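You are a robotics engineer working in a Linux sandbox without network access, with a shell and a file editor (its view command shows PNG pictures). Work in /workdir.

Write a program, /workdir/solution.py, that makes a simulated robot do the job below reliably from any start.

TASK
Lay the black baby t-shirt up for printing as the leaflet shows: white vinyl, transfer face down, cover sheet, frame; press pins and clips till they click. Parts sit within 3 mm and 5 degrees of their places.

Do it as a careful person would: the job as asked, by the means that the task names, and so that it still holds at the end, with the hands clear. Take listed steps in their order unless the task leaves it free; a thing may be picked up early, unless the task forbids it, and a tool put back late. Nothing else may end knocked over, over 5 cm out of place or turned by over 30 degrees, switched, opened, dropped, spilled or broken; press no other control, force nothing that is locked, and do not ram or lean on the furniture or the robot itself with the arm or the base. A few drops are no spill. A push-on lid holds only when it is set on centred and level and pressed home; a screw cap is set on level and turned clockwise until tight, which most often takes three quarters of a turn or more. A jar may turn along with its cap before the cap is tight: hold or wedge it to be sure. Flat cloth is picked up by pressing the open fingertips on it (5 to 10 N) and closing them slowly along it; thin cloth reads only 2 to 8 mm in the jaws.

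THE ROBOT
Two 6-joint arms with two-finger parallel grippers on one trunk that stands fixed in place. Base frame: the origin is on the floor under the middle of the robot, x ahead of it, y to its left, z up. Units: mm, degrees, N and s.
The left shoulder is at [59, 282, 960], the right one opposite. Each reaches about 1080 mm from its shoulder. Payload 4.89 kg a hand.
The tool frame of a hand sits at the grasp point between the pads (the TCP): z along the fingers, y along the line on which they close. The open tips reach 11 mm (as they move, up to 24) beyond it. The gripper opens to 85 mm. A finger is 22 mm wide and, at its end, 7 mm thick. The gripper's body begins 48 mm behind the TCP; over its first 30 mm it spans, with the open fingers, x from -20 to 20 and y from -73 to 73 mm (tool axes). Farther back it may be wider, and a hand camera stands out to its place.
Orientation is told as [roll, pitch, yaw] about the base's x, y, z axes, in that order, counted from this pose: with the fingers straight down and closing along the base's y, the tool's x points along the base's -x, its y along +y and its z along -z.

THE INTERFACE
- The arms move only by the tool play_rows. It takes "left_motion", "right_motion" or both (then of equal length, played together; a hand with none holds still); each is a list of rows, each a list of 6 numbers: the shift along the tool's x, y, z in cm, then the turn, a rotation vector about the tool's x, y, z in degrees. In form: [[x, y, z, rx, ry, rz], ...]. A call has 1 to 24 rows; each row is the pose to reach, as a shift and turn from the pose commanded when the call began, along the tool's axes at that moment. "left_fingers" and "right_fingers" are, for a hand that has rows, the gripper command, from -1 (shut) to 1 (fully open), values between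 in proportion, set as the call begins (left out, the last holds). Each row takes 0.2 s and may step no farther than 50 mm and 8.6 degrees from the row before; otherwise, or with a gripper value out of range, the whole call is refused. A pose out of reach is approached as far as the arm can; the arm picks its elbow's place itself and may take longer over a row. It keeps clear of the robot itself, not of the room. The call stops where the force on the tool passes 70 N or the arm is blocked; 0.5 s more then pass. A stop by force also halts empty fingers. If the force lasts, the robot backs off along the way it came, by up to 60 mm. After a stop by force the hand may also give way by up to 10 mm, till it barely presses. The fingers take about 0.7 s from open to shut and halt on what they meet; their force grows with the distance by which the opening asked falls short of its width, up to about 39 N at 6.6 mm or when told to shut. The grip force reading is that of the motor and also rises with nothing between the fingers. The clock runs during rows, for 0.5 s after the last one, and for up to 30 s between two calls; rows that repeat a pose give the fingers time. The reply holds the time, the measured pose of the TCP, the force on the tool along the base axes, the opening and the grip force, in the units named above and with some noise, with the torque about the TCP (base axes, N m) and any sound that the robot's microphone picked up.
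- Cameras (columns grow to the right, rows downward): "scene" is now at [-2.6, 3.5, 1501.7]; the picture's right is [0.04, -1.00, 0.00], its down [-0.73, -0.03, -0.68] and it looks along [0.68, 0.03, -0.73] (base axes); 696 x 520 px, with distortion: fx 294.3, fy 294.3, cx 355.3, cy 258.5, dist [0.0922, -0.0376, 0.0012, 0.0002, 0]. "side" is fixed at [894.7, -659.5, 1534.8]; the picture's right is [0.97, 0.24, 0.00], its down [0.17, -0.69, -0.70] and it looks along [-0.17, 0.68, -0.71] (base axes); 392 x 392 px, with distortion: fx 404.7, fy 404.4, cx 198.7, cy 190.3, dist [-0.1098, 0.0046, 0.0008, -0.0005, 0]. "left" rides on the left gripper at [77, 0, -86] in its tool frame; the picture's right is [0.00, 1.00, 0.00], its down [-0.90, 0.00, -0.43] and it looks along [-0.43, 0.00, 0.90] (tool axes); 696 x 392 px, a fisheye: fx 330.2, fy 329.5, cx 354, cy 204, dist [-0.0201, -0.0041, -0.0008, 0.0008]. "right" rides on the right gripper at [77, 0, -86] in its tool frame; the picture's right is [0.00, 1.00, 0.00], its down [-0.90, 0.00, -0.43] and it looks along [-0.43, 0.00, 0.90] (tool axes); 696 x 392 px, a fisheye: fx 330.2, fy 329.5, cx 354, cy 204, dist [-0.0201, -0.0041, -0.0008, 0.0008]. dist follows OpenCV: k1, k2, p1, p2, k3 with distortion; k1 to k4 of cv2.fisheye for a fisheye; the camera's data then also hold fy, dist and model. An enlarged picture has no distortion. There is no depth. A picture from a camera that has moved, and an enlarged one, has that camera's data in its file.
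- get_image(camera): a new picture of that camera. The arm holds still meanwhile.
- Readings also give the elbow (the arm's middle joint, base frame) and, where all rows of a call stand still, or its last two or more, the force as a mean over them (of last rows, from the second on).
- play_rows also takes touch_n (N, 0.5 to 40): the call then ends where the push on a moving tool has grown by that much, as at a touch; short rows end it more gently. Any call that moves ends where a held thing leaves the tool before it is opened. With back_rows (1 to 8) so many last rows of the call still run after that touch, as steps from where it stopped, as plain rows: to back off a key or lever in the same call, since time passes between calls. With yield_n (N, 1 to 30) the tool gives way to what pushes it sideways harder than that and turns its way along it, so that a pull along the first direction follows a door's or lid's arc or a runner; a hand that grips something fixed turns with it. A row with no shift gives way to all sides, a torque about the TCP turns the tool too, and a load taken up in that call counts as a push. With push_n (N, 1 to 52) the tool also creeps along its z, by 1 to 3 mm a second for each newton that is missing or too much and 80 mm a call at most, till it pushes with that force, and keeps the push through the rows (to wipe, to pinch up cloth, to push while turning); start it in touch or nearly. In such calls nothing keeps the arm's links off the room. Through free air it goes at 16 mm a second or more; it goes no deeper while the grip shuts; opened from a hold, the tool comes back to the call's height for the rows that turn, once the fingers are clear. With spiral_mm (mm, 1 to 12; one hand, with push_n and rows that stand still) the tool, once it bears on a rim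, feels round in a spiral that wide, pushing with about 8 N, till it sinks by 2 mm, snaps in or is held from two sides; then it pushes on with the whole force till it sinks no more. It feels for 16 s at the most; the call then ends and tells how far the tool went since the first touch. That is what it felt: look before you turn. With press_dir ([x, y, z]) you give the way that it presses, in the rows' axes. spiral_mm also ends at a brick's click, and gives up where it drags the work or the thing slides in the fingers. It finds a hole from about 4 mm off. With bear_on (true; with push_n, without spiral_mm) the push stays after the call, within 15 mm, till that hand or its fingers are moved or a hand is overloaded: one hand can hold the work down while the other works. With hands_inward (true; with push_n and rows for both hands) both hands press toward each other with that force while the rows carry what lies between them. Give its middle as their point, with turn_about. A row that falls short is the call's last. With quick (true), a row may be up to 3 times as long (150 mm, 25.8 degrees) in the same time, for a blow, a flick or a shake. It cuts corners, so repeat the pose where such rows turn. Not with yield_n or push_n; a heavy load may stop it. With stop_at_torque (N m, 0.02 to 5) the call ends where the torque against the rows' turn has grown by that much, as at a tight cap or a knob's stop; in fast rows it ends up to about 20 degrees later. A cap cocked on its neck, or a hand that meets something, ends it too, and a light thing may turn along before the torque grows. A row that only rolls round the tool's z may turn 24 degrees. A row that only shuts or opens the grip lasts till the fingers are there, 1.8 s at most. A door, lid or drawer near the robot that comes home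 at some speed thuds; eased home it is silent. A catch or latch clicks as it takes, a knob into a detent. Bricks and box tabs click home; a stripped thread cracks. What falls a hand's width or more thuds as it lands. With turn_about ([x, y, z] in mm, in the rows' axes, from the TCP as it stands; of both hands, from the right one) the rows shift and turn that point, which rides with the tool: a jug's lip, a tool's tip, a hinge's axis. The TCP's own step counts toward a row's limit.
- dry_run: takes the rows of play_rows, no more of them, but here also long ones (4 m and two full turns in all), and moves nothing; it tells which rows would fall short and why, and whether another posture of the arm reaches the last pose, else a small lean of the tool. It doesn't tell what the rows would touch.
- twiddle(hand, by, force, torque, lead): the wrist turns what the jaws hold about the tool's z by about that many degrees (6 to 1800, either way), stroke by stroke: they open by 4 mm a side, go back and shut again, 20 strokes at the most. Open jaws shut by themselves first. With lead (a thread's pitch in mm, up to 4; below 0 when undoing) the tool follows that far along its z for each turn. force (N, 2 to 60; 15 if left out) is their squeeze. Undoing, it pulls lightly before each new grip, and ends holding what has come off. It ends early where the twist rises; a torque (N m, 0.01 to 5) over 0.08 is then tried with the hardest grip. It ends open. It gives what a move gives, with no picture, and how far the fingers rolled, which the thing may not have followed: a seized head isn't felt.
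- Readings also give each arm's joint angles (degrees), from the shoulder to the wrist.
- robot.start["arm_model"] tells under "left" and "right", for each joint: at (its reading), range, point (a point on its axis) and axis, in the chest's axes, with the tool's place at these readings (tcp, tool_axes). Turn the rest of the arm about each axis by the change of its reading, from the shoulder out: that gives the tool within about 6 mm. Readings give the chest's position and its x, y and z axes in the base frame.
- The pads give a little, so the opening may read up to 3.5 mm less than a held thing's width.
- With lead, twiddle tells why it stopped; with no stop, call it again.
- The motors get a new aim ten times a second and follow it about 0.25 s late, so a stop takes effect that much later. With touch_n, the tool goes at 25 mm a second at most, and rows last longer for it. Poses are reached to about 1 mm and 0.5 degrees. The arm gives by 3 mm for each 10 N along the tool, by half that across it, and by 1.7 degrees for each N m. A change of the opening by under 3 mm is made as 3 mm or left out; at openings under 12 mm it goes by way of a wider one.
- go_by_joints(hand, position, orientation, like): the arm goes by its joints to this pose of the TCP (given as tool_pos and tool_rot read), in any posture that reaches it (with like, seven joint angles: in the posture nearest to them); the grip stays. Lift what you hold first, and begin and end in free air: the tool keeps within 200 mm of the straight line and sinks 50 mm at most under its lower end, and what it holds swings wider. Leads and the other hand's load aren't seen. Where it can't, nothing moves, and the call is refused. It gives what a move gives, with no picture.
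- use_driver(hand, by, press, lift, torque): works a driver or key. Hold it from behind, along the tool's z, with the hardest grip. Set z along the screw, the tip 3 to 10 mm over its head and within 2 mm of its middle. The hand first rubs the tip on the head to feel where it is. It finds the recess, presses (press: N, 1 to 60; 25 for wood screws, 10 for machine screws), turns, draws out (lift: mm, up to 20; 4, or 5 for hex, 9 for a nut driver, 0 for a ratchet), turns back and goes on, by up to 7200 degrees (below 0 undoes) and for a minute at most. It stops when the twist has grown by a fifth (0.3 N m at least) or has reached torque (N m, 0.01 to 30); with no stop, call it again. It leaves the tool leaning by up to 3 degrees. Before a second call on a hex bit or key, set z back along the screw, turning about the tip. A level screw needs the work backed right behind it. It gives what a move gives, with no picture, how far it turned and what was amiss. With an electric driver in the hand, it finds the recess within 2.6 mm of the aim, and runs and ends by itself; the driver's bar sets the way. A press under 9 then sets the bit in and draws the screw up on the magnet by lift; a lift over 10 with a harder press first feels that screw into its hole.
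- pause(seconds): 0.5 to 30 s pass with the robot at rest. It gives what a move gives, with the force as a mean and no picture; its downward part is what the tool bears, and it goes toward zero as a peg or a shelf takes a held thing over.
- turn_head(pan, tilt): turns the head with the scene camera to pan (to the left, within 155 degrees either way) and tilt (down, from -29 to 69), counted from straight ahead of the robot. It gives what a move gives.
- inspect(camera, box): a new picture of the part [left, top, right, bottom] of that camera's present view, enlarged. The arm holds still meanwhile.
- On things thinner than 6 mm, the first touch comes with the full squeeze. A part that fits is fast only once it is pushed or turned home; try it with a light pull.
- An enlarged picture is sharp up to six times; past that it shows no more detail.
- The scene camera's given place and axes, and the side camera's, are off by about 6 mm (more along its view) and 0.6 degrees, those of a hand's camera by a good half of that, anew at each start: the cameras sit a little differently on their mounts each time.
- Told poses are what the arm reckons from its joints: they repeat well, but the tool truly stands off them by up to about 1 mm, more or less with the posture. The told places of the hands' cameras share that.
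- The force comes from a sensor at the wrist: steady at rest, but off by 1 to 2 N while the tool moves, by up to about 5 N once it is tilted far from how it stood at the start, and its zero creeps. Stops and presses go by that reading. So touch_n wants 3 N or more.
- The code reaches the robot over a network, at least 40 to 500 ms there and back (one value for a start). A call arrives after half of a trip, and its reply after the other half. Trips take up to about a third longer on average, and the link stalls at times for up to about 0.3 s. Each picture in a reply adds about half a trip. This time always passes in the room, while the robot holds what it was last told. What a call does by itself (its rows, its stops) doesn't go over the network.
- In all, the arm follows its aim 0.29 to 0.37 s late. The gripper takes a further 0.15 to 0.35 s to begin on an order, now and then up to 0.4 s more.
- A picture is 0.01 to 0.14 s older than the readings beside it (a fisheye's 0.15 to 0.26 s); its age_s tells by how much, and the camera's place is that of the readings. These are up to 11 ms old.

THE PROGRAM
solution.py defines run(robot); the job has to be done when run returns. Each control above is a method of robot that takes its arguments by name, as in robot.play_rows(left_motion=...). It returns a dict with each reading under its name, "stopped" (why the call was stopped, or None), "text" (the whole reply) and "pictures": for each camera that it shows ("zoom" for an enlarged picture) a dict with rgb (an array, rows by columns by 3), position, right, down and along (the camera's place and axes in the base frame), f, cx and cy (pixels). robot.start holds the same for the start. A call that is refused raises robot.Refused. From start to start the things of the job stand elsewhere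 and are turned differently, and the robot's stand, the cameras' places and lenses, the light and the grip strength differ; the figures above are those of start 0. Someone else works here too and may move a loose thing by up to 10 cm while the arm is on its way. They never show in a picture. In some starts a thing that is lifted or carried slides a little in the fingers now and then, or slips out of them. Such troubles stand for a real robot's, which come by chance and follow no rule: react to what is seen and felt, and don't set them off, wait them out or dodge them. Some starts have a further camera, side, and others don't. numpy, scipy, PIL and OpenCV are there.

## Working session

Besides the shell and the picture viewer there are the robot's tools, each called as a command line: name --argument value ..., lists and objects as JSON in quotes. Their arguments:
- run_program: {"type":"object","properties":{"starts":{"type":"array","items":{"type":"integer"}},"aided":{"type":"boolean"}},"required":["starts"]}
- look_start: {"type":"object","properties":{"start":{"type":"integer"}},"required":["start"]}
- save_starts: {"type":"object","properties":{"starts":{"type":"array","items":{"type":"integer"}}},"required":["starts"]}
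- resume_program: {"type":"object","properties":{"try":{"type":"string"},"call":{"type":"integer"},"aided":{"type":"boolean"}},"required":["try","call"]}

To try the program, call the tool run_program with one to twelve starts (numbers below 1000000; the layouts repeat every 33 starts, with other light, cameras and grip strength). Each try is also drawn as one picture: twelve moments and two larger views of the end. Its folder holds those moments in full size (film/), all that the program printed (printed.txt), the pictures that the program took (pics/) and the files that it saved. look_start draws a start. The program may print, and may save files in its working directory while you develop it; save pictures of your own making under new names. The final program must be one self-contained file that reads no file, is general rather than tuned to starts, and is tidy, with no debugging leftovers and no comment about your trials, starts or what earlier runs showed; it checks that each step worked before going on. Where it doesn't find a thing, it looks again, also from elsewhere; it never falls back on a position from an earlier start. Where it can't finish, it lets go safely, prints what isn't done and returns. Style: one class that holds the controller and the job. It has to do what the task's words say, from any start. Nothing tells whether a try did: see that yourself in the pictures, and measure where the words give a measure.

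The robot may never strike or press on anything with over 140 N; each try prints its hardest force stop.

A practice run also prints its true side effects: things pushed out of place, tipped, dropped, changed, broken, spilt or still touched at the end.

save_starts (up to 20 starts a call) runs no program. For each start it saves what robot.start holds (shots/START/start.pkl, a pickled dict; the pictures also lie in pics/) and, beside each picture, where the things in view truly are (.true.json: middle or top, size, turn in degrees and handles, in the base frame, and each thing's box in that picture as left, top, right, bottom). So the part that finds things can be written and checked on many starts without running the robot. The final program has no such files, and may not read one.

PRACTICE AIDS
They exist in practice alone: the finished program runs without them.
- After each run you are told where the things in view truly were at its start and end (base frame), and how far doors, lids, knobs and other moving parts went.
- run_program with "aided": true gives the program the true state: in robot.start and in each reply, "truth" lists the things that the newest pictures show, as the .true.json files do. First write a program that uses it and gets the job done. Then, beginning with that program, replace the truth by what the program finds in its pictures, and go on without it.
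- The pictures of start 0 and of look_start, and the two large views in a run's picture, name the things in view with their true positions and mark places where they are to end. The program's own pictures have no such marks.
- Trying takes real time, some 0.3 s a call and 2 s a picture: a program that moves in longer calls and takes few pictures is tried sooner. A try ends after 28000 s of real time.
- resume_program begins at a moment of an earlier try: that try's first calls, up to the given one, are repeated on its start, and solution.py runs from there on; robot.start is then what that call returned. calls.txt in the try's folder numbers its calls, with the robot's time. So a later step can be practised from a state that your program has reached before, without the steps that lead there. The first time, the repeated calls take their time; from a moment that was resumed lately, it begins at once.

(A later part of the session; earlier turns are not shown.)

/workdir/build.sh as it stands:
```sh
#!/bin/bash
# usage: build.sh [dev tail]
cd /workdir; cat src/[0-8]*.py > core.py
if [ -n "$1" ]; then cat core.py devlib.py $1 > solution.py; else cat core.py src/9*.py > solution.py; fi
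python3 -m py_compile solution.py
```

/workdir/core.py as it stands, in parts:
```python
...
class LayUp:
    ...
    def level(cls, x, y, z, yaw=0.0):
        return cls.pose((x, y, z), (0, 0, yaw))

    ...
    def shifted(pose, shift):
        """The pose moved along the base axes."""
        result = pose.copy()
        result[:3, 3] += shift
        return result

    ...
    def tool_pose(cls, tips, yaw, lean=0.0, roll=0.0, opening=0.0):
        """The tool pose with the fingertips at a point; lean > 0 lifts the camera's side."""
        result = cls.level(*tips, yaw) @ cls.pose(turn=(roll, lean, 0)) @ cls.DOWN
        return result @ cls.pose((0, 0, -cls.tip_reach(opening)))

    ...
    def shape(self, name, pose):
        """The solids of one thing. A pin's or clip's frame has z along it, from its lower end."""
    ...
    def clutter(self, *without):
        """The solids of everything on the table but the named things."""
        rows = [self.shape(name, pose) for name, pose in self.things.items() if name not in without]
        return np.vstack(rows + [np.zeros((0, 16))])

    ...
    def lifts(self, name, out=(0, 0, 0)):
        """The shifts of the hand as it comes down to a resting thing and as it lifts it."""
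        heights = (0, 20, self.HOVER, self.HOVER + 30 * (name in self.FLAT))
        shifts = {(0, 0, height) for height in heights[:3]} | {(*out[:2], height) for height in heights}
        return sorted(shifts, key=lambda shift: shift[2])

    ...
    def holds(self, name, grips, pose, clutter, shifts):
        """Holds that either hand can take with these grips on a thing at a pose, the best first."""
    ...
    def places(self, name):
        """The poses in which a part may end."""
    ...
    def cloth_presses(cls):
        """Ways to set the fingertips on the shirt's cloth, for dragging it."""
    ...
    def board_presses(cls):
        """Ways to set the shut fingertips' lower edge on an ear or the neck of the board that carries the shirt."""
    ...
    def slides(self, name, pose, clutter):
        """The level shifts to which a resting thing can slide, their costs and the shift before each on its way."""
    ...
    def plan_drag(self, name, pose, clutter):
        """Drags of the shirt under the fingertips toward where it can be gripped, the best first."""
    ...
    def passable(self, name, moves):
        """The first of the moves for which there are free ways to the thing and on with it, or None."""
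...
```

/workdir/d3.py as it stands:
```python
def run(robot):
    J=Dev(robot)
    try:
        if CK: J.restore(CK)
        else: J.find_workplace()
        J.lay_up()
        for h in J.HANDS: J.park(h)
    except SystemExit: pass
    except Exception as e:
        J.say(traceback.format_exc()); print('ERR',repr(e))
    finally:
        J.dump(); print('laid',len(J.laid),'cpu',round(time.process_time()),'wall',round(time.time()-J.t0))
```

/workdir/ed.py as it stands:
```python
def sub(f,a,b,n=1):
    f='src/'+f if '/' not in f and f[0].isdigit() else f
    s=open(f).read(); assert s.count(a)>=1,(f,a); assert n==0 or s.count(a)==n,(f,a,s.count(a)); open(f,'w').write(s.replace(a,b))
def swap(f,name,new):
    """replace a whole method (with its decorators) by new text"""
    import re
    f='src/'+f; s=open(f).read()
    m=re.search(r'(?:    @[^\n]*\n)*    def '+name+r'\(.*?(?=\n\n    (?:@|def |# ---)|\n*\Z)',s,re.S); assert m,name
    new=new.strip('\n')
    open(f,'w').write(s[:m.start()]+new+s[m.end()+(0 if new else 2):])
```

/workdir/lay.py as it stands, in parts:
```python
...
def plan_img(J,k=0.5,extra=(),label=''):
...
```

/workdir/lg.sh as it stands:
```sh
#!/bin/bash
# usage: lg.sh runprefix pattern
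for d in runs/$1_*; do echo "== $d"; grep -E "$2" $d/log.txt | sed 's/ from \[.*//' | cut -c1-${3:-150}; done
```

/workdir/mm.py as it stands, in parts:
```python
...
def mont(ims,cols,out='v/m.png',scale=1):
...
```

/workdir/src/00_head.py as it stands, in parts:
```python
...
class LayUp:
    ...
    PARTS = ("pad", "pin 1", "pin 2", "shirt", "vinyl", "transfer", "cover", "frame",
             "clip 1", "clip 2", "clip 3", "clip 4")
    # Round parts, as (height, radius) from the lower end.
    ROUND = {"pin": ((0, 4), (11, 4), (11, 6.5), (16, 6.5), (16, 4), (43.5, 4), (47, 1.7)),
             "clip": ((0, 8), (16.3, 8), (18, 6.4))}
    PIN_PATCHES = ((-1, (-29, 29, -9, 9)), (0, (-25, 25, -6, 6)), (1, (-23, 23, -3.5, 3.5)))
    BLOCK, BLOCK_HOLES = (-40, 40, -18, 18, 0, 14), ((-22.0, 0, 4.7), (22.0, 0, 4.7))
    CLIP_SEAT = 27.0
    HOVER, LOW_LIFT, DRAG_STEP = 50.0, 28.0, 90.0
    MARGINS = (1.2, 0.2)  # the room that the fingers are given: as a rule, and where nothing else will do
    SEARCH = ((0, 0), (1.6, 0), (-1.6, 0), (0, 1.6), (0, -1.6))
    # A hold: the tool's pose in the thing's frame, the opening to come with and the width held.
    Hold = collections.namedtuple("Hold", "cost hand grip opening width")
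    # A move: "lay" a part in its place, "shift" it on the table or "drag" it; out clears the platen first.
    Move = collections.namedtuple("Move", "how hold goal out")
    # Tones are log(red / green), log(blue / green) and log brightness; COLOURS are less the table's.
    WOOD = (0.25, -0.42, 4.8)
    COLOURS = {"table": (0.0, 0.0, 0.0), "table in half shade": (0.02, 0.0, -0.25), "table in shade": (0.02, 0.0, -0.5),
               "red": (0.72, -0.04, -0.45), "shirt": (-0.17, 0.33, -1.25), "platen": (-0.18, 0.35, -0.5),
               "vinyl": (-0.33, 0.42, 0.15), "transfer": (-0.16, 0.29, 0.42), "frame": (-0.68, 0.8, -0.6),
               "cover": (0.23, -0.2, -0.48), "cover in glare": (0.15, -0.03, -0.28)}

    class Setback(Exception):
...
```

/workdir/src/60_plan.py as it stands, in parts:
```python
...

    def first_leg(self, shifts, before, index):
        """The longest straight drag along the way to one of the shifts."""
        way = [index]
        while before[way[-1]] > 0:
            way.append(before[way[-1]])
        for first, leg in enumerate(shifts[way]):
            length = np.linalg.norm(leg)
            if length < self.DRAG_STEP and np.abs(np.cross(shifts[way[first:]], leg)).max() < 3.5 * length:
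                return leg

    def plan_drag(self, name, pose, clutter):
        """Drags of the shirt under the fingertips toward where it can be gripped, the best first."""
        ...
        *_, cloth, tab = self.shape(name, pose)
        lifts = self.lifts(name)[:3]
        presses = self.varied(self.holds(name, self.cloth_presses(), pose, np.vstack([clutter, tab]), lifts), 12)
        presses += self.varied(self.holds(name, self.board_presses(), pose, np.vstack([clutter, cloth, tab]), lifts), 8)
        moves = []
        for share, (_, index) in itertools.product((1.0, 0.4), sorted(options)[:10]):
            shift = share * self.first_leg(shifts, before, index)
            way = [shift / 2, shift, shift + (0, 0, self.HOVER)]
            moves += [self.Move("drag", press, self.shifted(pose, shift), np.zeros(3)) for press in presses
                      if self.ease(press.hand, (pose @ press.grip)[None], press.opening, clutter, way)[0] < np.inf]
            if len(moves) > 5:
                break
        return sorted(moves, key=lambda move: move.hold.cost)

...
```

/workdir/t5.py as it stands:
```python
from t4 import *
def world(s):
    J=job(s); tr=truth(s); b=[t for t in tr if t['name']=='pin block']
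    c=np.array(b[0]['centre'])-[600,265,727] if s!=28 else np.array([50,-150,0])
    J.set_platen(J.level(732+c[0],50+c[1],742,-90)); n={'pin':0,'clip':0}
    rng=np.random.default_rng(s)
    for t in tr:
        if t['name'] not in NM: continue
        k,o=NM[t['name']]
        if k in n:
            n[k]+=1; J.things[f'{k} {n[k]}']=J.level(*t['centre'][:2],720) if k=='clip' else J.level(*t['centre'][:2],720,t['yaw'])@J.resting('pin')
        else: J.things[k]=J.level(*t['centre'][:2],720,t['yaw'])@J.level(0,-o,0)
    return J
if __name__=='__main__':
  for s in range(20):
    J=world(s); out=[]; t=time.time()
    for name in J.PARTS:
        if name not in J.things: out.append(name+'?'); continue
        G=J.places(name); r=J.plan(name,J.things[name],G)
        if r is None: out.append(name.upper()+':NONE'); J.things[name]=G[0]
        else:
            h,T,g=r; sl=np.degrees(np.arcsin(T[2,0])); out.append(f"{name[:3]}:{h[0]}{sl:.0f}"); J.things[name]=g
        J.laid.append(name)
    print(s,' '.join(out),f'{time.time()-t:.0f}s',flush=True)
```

```bash
cd /workdir; export OMP_NUM_THREADS=1 OPENBLAS_NUM_THREADS=1; cat > t29.py <<'E'
from lay import *
ims=[]
for s in map(int,sys.argv[1:]):
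    J=world(s); rest={h:J.tool_pose((420,400*J.SIDE[h],1040),0) for h in J.HANDS}; J.tool=lambda h:rest[h]
    J.laid=['pad','pin 1','pin 2']; J.things['pad']=J.places('pad')[0]; J.things['pin 1']=J.things['platen']@J.level(-73,0,-11); J.things['pin 2']=J.things['platen']@J.level(73,0,-11)
    name='shirt'; pose=J.things[name]
    for wo in ((),('clip 1','clip 2','clip 3','clip 4')):
        cl=J.clutter(name,*wo); sh,c,b=J.slides(name,pose,cl); *_,cloth,tab=J.shape(name,pose)
        a=J.holds(name,J.cloth_presses(),pose,np.vstack([cl,tab]),J.lifts(name)[:3]); bb=J.holds(name,J.board_presses(),pose,np.vstack([cl,cloth,tab]),J.lifts(name)[:3])
        M=J.plan_drag(name,pose,cl); print(s,len(wo),'reachable',np.isfinite(c).sum(),'presses',len(a),len(bb),'moves',len(M),[(m.goal-pose)[:2,3].round().tolist() for m in M[:2]],J.passable(name,M) is not None)
    ims.append(plan_img(J,k=.7,label=str(s)))
mont(ims,3,out='v/bad.png')
E
python3 t29.py 9 15 26; ./lg.sh 039 "MOVE|SETBACK|drag|leant" 130 | grep -v " lay "
```

```text
9 0 reachable 260 presses 60 67 moves 0 [] False
9 4 reachable 611 presses 60 67 moves 22 [[-42.0, 0.0], [-42.0, 0.0]] True
15 0 reachable 193 presses 45 104 moves 0 [] False
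15 4 reachable 481 presses 45 104 moves 20 [[-18.0, -6.0], [-18.0, -6.0]] True
26 0 reachable 100 presses 0 13 moves 0 [] False
26 4 reachable 357 presses 0 13 moves 6 [[-6.0, -6.0], [-6.0, -6.0]] True
== runs/039_start54
[120 t=267] MOVE pin 1 shift left lean -30.0 w 47.0 out [0. 0. 0.]
== runs/039_start57
[77 t=194] MOVE pin 1 shift left lean -25.0 w 47.0 out [0. 0. 0.]
[134 t=336] MOVE pin 2 shift left lean 0.0 w 8.0 out [0. 0. 0.]
[190 t=476] MOVE shirt drag left lean -36.0 w 0.0 out [0. 0. 0.]
[197 t=498] drag -0.12718363109684105 [-2.4  0.2  8.1]
[198 t=501] dragged [ 3.1 -1.4  7.5]
[201 t=508] MOVE shirt drag left lean 0.0 w 0.0 out [0. 0. 0.]
[210 t=532] drag 0.024236196981746616 [-3.3  0.4  8.5]
[211 t=534] dragged [ 3.9 -0.8 10.1]
[214 t=541] MOVE shirt drag left lean 0.0 w 0.0 out [0. 0. 0.]
[222 t=562] drag 0.0690089986037492 [-3.2  0.   9.8]
[223 t=565] dragged [ 3.6 -0.8  7.3]
[226 t=572] MOVE shirt shift left lean 16.0 w 3.0 out [0. 0. 0.]
[244 t=620] SETBACK the shirt is not where it was
== runs/039_start59
[127 t=314] MOVE pin 2 shift right lean -20.0 w 47.0 out [0. 0. 0.]
[179 t=443] SETBACK no way was found to take the shirt
[198 t=511] SETBACK no way was found to take the shirt
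[217 t=578] SETBACK no way was found to take the shirt
[236 t=645] SETBACK no way was found to take the shirt
[255 t=711] SETBACK no way was found to take the shirt
[274 t=779] SETBACK no way was found to take the shirt
== runs/039_start60
[56 t=136] MOVE pad shift left lean 0.0 w 3.0 out [0. 8. 0.]
[110 t=269] MOVE pin 1 shift right lean -25.0 w 47.0 out [0. 0. 0.]
[178 t=444] MOVE pin 2 shift left lean -0.0 w 13.0 out [0. 0. 0.]
[227 t=552] MOVE shirt drag left lean -48.0 w 0.0 out [0. 0. 0.]
[237 t=578] drag 0.5963246178320105 [-1.3  1.8 10.9]
[238 t=581] dragged [4.5 0.4 8.8]
[241 t=587] MOVE shirt drag left lean 36.0 w 0.0 out [0. 0. 0.]
[250 t=616] drag 0.5142804655174587 [-0.8  2.2 10.6]
[251 t=618] dragged [3.7 0.8 9.6]
[255 t=628] MOVE shirt drag left lean 12.0 w 0.0 out [0. 0. 0.]
[264 t=658] drag 0.5219003660340604 [-1.1  0.1  9.2]
[265 t=660] dragged [ 4.5 -0.3  8.2]
[268 t=666] MOVE shirt shift left lean -8.0 w 36 out [0. 0. 0.]
[326 t=814] SETBACK the vinyl left the fingers
[339 t=843] SETBACK the vinyl left the fingers
[378 t=923] SETBACK the transfer left the fingers
[502 t=1185] SETBACK the clip 3 has shifted in the fingers
[587 t=1373] SETBACK no way was found to take the clip 3
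[672 t=1542] SETBACK the clip 3 does not find its place
[686 t=1578] MOVE clip 3 shift right lean 40.0 w 18.0 out [0. 0. 0.]
```

View /workdir/v/bad.png

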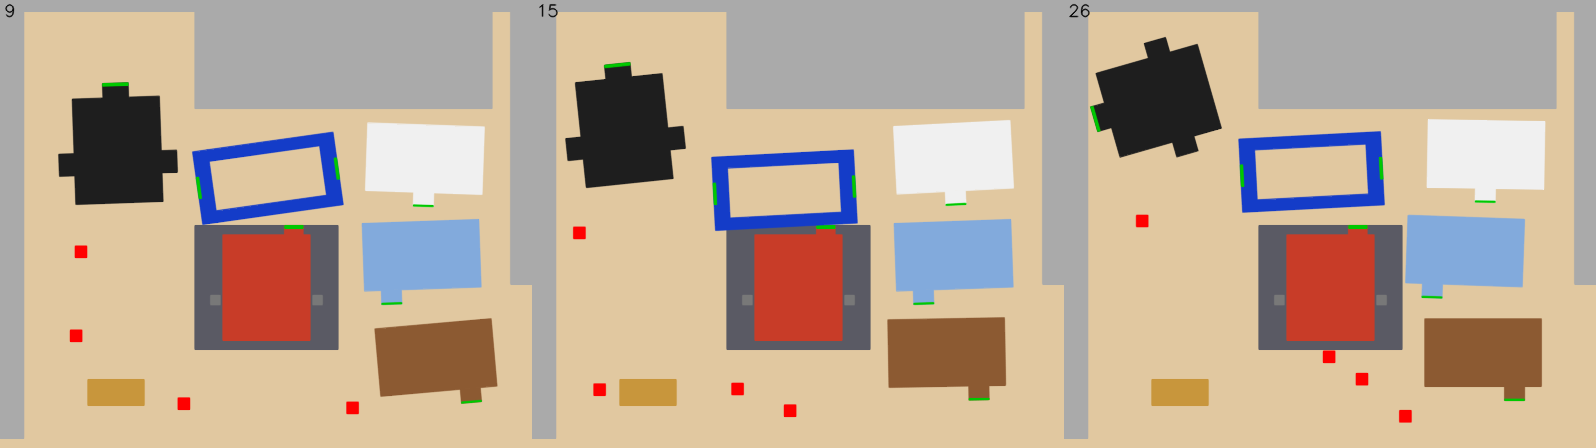

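```bash
cd /workdir; export OMP_NUM_THREADS=1 OPENBLAS_NUM_THREADS=1; cat > e1.py <<'E'
from ed import *
swap('60_plan.py','first_leg','''
    def first_leg(self, shifts, before, index):
        """The straight drag that gets farthest along the way to one of the shifts."""
        cells = cKDTree(shifts)
        while before[index] > 0:
            strays = cells.query(np.linspace(0, shifts[index], 30))[0]
            if np.linalg.norm(shifts[index]) < self.DRAG_STEP and strays.max() < 4.3:
                break
            index = before[index]
        return shifts[index]
''')
sub('60_plan.py','self.Move("drag", press, self.shifted(pose, shift), np.zeros(3))','self.Move("drag", press, self.shifted(pose, shift), shifts[index])')
sub('00_head.py','''    # A move: "lay" a part in its place, "shift" it on the table or "drag" it; out clears the platen first.
''','''    # A move: "lay" a part in its place, "shift" it on the table or "drag" it. Its out is the level shift
    # that clears the platen first or, for a drag, the one that this and further drags are to add up to.
''')
sub('00_head.py','HOVER, LOW_LIFT, DRAG_STEP = 50.0, 28.0, 90.0','HOVER, LOW_LIFT, DRAG_STEP = 50.0, 28.0, 100.0')
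E
python3 e1.py; ./build.sh d3.py; (timeout 560 python3 t6.py $(seq 0 2 31) > /tmp/d0.txt & timeout 560 python3 t6.py $(seq 1 2 31) > /tmp/d1.txt; wait); sort -n /tmp/d0.txt /tmp/d1.txt | grep -E "drag|FAIL" | sed -E 's/(pin|pad)[^:]*:[^ ]+ //g; s/clip .:lay[^ ]+ //g; s/shirt://g' | cut -c1-200;  sed -n '/MOVE shirt shift/,+24p' runs/039_start57/log.txt | cut -c1-220
```

```text
1 OK drag:l36/w0/c23/out195(7s) drag:l-36/w0/c6/out156 shift:l-8/w36/c13(7s) 31s
3 OK drag:l12/w0/c7/out156 shift:l16/w3/c10(6s) 20s
4 OK drag:l36/w0/c6/out85(7s) shift:l-16/w36/c13(8s) 31s
6 OK drag:r-36/w0/c10/out192(5s) drag:l0/w0/c1/out96 28s
7 OK drag:l12/w0/c11/out172 drag:l12/w0/c3/out73 shift:l0/w3/c2(7s) 26s
9 OK clip 1:shift:l0/w16/c1(9s) drag:l12/w0/c11/out172 drag:l0/w0/c2/out85 shift:l0/w3/c3(6s) 35s
10 OK drag:l12/w0/c2/out114 18s
11 OK drag:l-48/w0/c9/out192 drag:l0/w0/c1/out96 28s
12 OK drag:l48/w0/c10/out192 drag:l0/w0/c1/out96 shift:l0/w3/c1(7s) 31s
13 OK drag:l-12/w0/c7/out160 shift:l-8/w36/c25(6s) 28s
15 OK clip 1:shift:l-20/w16/c12(8s) drag:l48/w0/c7/out180 drag:l0/w0/c1/out96 29s
17 OK drag:l48/w0/c13/out180 lay:r-40/w3/c20 17s
18 OK drag:l12/w0/c9/out192(5s) drag:l0/w0/c1/out96 lay:r40/w3/c20 20s
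19 OK drag:l-12/w0/c3/out144 16s
22 OK drag:l36/w0/c7/out180 drag:l0/w0/c1/out84 26s
24 OK drag:l36/w0/c6/out168 drag:l0/w0/c1/out72 24s
25 OK drag:l12/w0/c14/out96(5s) 20s
26 OK clip 1:shift:l0/w16/c1(8s) drag:l39/w0/c33/out172 drag:l12/w0/c8/out76 shift:l-16/w36/c14(6s) 34s
27 OK drag:l48/w0/c20/out133 shift:l-16/w36/c18(6s) 26s
28 OK drag:l12/w0/c10/out182 drag:l0/w0/c1/out84 shift:l0/w3/c1(7s) 26s
29 OK drag:l36/w0/c13/out160 drag:l-24/w0/c5/out73 shift:l0/w3/c7(7s) 25s
30 OK drag:l48/w0/c24/out134 shift:l8/w3/c5(6s) 20s
31 OK drag:l36/w0/c5/out240 shift:l48/w36/c33(6s) 24s
[226 t=572] MOVE shirt shift left lean 16.0 w 3.0 out [0. 0. 0.] from [822. 238. 720. -87.   0.] goal [ 782.  241.  721. -150.    0.]
[228 t=582] remeasure shirt 0.64 [-0.22 -0.08  0.15  0.   -0.    0.04]
[230 t=589] down False [ 0.08 -0.25  0.14] [-0.2 -0.4 -0.2]
[231 t=591] width 2.6 36.4 [-0.3 -0.3  0.2]
[233 t=595] lifted 2.6 [-0.5 -0.2 -2. ] [0.05, -0.13, -0.04]
[234 t=595] hold 0.96 [ 0.36 -0.19 -0.2  -0.   -0.23  0.24]
[234 t=595]       true-model shirt [ 0.  -0.2 -0.9] tilt 0 0 yaw -87.0 -87
[236 t=599] hold 0.98 [-0.19 -0.19 -0.07 -0.15  0.43 -0.15]
[236 t=599]       true-model shirt [-0.3 -0.1 -0.5] tilt 1 1 yaw -150.0 -150
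[238 t=607] set down [ 0.64 -0.28 -0.37]
[240 t=611] == c10 3
[242 t=616]       true-model shirt [ 0.6  0.2 -0.5] tilt 0 0 yaw -150.0 -150
[242 t=616] MOVE shirt lay left lean 0.0 w 3.0 out [0. 0. 0.] from [ 782.  240.  721. -150.    0.] goal [732.  -0. 750. -90.   0.]
[244 t=620] remeasure shirt 0.04 [-0.52  0.12 -0.01  0.   -0.    0.03]
[244 t=620] SETBACK the shirt is not where it was
[245 t=622] == c11 3
[250 t=634] seek shirt 0.96 [(0.17, 0.06), (0.11, 0.11), (0.68, 0.69), (0.15, 0.12), (0.68, 0.7)] [ 819.  268.  720. -149.    0.]
[250 t=634]       true-model shirt [ 0.2 -0.4 -0.5] tilt 0 0 yaw -149.0 -149
[250 t=634] == c12 3
[250 t=634] MOVE shirt lay left lean 0.0 w 3.0 out [0. 0. 0.] from [ 819.  268.  721. -149.    0.] goal [732.  -0. 750. -90.   0.]
[252 t=642] remeasure shirt 0.67 [-0.38  0.04 -0.29  0.   -0.   -0.15]
[257 t=654] down False [ 0.27 -0.17 -0.06] [-0.1 -0.6  0.1]
[258 t=656] width 2.6 37.1 [-0.3 -0.6 -0.5]
[260 t=660] lifted 2.6 [ 0.1 -0.7 -2. ] [0.05, -0.02, -0.02]
[261 t=660] hold 0.92 [ 0.48  0.14 -0.05  0.68 -0.39  0.47]
```

```bash
cd /workdir; awk '/\[4[89][0-9] /,0' runs/039_start60/log.txt | grep -v "TOUCH\|== c" | cut -c1-230 | head -90
```

```text
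[482 t=1134]    >> heard: snap 85.1 16.0
[482 t=1134]    push 0@1.1 3@1.0 7@1.0 11@0.9 14@0.8 18@0.8 20@-0.5
[482 t=1134] pushed True [ 0.17  0.18 -0.52  0.4  -0.   -0.03] 16.0
[489 t=1149]    clip [663. -91. 721.   0.   0.] [[-0.0], [-0.81]]
[489 t=1149]       true-model clip 3 [-1.6 -0.3 -0.5] tilt 0 0 yaw 13.0 0
[489 t=1149] MOVE clip 3 lay left lean 0.0 w 16.0 out [0. 0. 0.] from [663. -91. 721.   0.   0.] goal [825.  42. 770. -60.   0.]
[494 t=1166] remeasure clip 3 1.0 [-1.69 -0.47 -0.01  0.    0.   -0.  ]
[496 t=1172] down False [0.29 0.1  0.09] [ 0.  -1.3  0.5]
[497 t=1174] width 15.6 37.1 [-0.5 -1.   0.8]
[499 t=1178] lifted 15.6 [-0.5 -0.5  0.2] [0.08, -0.09, 0.0]
[502 t=1185] SETBACK the clip 3 has shifted in the fingers
[507 t=1198] set down [ 0.2  0.6 -3.7]
[512 t=1206]    clip [ 704. -113.  729.   95.   90.] [[-0.0], [-0.0]]
[514 t=1211]    clip [ 705. -112.  729.   96.   90.] [[-0.0], [-0.14]]
[514 t=1211]    clip [ 704. -113.  729.   95.   90.] [[-0.0], [-0.0]]
[514 t=1211]    clip [ 705. -113.  728.   96.   90.] [[-0.0, -0.0], [-0.0, -0.13]]
[514 t=1211]    cand 0.0 1.93 [ 703.67 -104.37  728.5 ]
[514 t=1211]    clip [ 705. -112.  729.   96.   90.] [[-0.0], [-0.14]]
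[514 t=1211]    clip [ 705. -113.  728.   96.   90.] [[-0.0, -0.0], [-0.13, -0.0]]
[514 t=1211]    cand 0.0 1.93 [ 703.84 -103.47  728.5 ]
[516 t=1219]    clip [ 705. -113.  728.   96.   90.] [[-0.0], [-0.38]]
[516 t=1219]       true-model clip 3 [ 0.3 -0.3  0.1] tilt 90 90 yaw 6.0 96
[518 t=1226]    clip [809. 229. 721.   0.   0.] [[-0.0], [-0.84]]
[518 t=1226]       true-model clip 2 [-0.8  0.5 -0.5] tilt 0 0 yaw 104.0 0
[518 t=1226] MOVE clip 2 lay left lean -0.0 w 16.0 out [0. 0. 0.] from [809. 229. 721.   0.   0.] goal [825.  42. 770. -90.   0.]
[521 t=1236] remeasure clip 2 0.94 [-0.2   0.68  0.01 -0.   -0.    0.  ]
[525 t=1246] down False [-0.3   0.13  0.27] [0.1 0.2 0.8]
[526 t=1248] width 15.6 36.6 [0.1 0.3 0.8]
[528 t=1252] lifted 15.6 [ 0.  -0.9  0.5] [0.13, 0.0, 0.01]
[543 t=1281]    >> heard: snap 16.0 84.7
[543 t=1281]    push 0@1.3 3@1.3 6@1.2 10@1.1 13@0.1
[543 t=1281] pushed True [ 0.22 -0.05  0.11  0.22  0.05 -0.07] 16.0
[551 t=1293]    clip [691. -35. 721.   0.   0.] [[-0.0], [-0.8]]
[551 t=1293]       true-model clip 4 [-1.1 -0.5 -0.5] tilt 0 0 yaw 11.0 0
[551 t=1293] MOVE clip 4 lay right lean -0.0 w 16.0 out [0. 0. 0.] from [691. -35. 721.   0.   0.] goal [ 740. -142.  770.  -60.    0.]
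[556 t=1310] remeasure clip 4 1.0 [-0.29  0.03  0.    0.    0.   -0.  ]
[559 t=1318] down False [-0.12  0.11 -0.22] [ 0.2  0.1 -0.3]
[560 t=1320] width 15.6 36.7 [ 0.8 -0.1  0. ]
[562 t=1324] lifted 15.6 [ 0.1  0.2 -0.9] [-0.06, 0.03, 0.03]
[574 t=1347]    >> heard: snap 85.1 15.6
[574 t=1347]    push 1@1.1 4@1.0 8@0.9 12@0.8 16@-0.2
[574 t=1347] pushed True [ 0.7  -0.06 -0.23 -0.1  -0.3  -0.43] 15.6
[582 t=1358]    clip [ 706. -112.  729.   97.   90.] [[-0.0], [-0.0]]
[585 t=1365]    clip [ 705. -113.  729.   96.   90.] [[0.2], [-0.0]]
[585 t=1365]    clip [ 697. -120.  729.   -0.   90.] [[-0.0], [-0.0]]
[585 t=1365]    clip [ 706. -112.  729.   97.   90.] [[-0.0], [-0.0]]
[585 t=1365]    clip [ 704. -113.  728.   93.   90.] [[-0.0, 0.2], [-0.0, -0.0]]
[585 t=1365]    cand 0.0 1.7 [ 704.36 -103.46  728.5 ]
[585 t=1365]    clip [ 705. -113.  729.   96.   90.] [[0.2], [-0.0]]
[585 t=1365]    clip [ 697. -120.  729.   -0.   90.] [[-0.0], [-0.0]]
[585 t=1365]    clip [ 705. -113.  728.   95.   90.] [[0.2, -0.0], [-0.0, -0.0]]
[585 t=1365]    cand 0.0 1.61 [ 703.77 -103.92  728.5 ]
[585 t=1365]    clip [ 704. -102.  743.   -0.    0.] [[-0.0], [-0.44]]
[585 t=1365]    clip [ 703. -102.  743.    0.    0.] [[-0.0, 0.0], [-0.38, -0.75]]
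[585 t=1365]    cand 22.0 0.93 [ 703.93 -101.87  751.5 ]
[585 t=1365]    clip [ 704. -113.  743.    0.    0.] [[-0.0], [-0.77]]
[585 t=1365]    clip [ 704. -113.  743.    0.    0.] [[-0.0, -0.0], [-0.77, -0.83]]
[585 t=1365]    cand 22.0 1.06 [ 703.69 -113.39  751.5 ]
[587 t=1373]    clip [ 704. -113.  728.   94.   90.] [[0.42], [-0.0]]
[587 t=1373]       true-model clip 3 [ 0.3 -0.4 -0. ] tilt 90 90 yaw 6.0 94
[587 t=1373] SETBACK no way was found to take the clip 3
[604 t=1418]    clip [ 705. -113.  729.   96.   90.] [[-0.0], [-0.0]]
[604 t=1418]    clip [ 705. -113.  729.   94.   90.] [[0.24], [-0.0]]
[604 t=1418]    pin 0.0 0.47 -0.08 [650.24 138.23 720.5 ]
[604 t=1418] stock [] {'platen': [782.0, -50.0], 'clip 3': [704.0, -104.0], 'block': [650.0, 165.0]}
[606 t=1424]    clip [ 705. -113.  729.   96.   90.] [[-0.0], [-0.0]]
[608 t=1429]    clip [ 703. -103.  721.    0.    0.] [[-0.0], [-0.76]]
[608 t=1429]       true-model clip 3 [ 0.6 -1.4 -1.5] tilt 90 0 yaw 6.0 0
[608 t=1429] MOVE clip 3 lay right lean -10.0 w 16.0 out [-4.  0.  0.] from [ 703. -103.  721.    0.    0.] goal [ 826. -142.  770.  135.    0.]
[610 t=1436] remeasure clip 3 0.31 [ 0.45 -0.26  0.   -0.   -0.    0.  ]
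[612 t=1443] down False [-0.1   0.32 -0.37] [-0.2  0.7 -0.3]
[613 t=1445] width 18.1 36.8 [-0.3  0.6 -0.1]
[617 t=1452] lifted 18.1 [-0.2  0.7 -0.8] [-0.11, -0.02, -0.01]
[628 t=1474]    push 1@9.4 4@9.3 8@9.4 12@9.4 16@9.4
[637 t=1488]    push 1@9.5 5@9.5 8@9.5 12@9.5 16@9.5
[647 t=1504]    push 0@9.3 4@9.3 8@9.3 12@9.3 15@9.3 19@9.3
[658 t=1520]    push 1@9.5 4@9.5 8@9.5 12@9.5 16@9.5 20@9.5
[670 t=1539]    push 1@9.2 4@9.2 8@9.2 12@9.2 16@9.2 20@9.1
[672 t=1542] SETBACK the clip 3 does not find its place
[677 t=1558] set down [-0.   0.1  0.3]
[682 t=1566]    clip [ 700. -111.  729.   90.   90.] [[-0.0], [-0.0]]
[684 t=1571]    clip [ 700. -112.  729.   90.   90.] [[0.17], [-0.0]]
[684 t=1571]    clip [ 700. -100.  729.   89.   90.] [[-0.19], [-0.0]]
[684 t=1571]    clip [ 700. -111.  729.   90.   90.] [[-0.0], [-0.0]]
[684 t=1571]    clip [ 700. -112.  728.   90.   90.] [[-0.0, 0.17], [-0.0, -0.0]]
[684 t=1571]    cand 0.0 1.92 [ 699.88 -102.37  728.5 ]
[684 t=1571]    clip [ 700. -112.  729.   90.   90.] [[0.17], [-0.0]]
[684 t=1571]    clip [ 700. -100.  729.   89.   90.] [[-0.19], [-0.0]]
[684 t=1571]    clip [ 700. -112.  728.   90.   90.] [[0.17, -0.0], [-0.0, -0.0]]
[684 t=1571]    cand 0.0 1.92 [ 699.81 -103.03  728.5 ]
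```

```bash
cd /workdir; ./build.sh d3.py; echo 'STOP=lambda J: J.ncall>1500' >> solution.py
```

```text
(no output)
```

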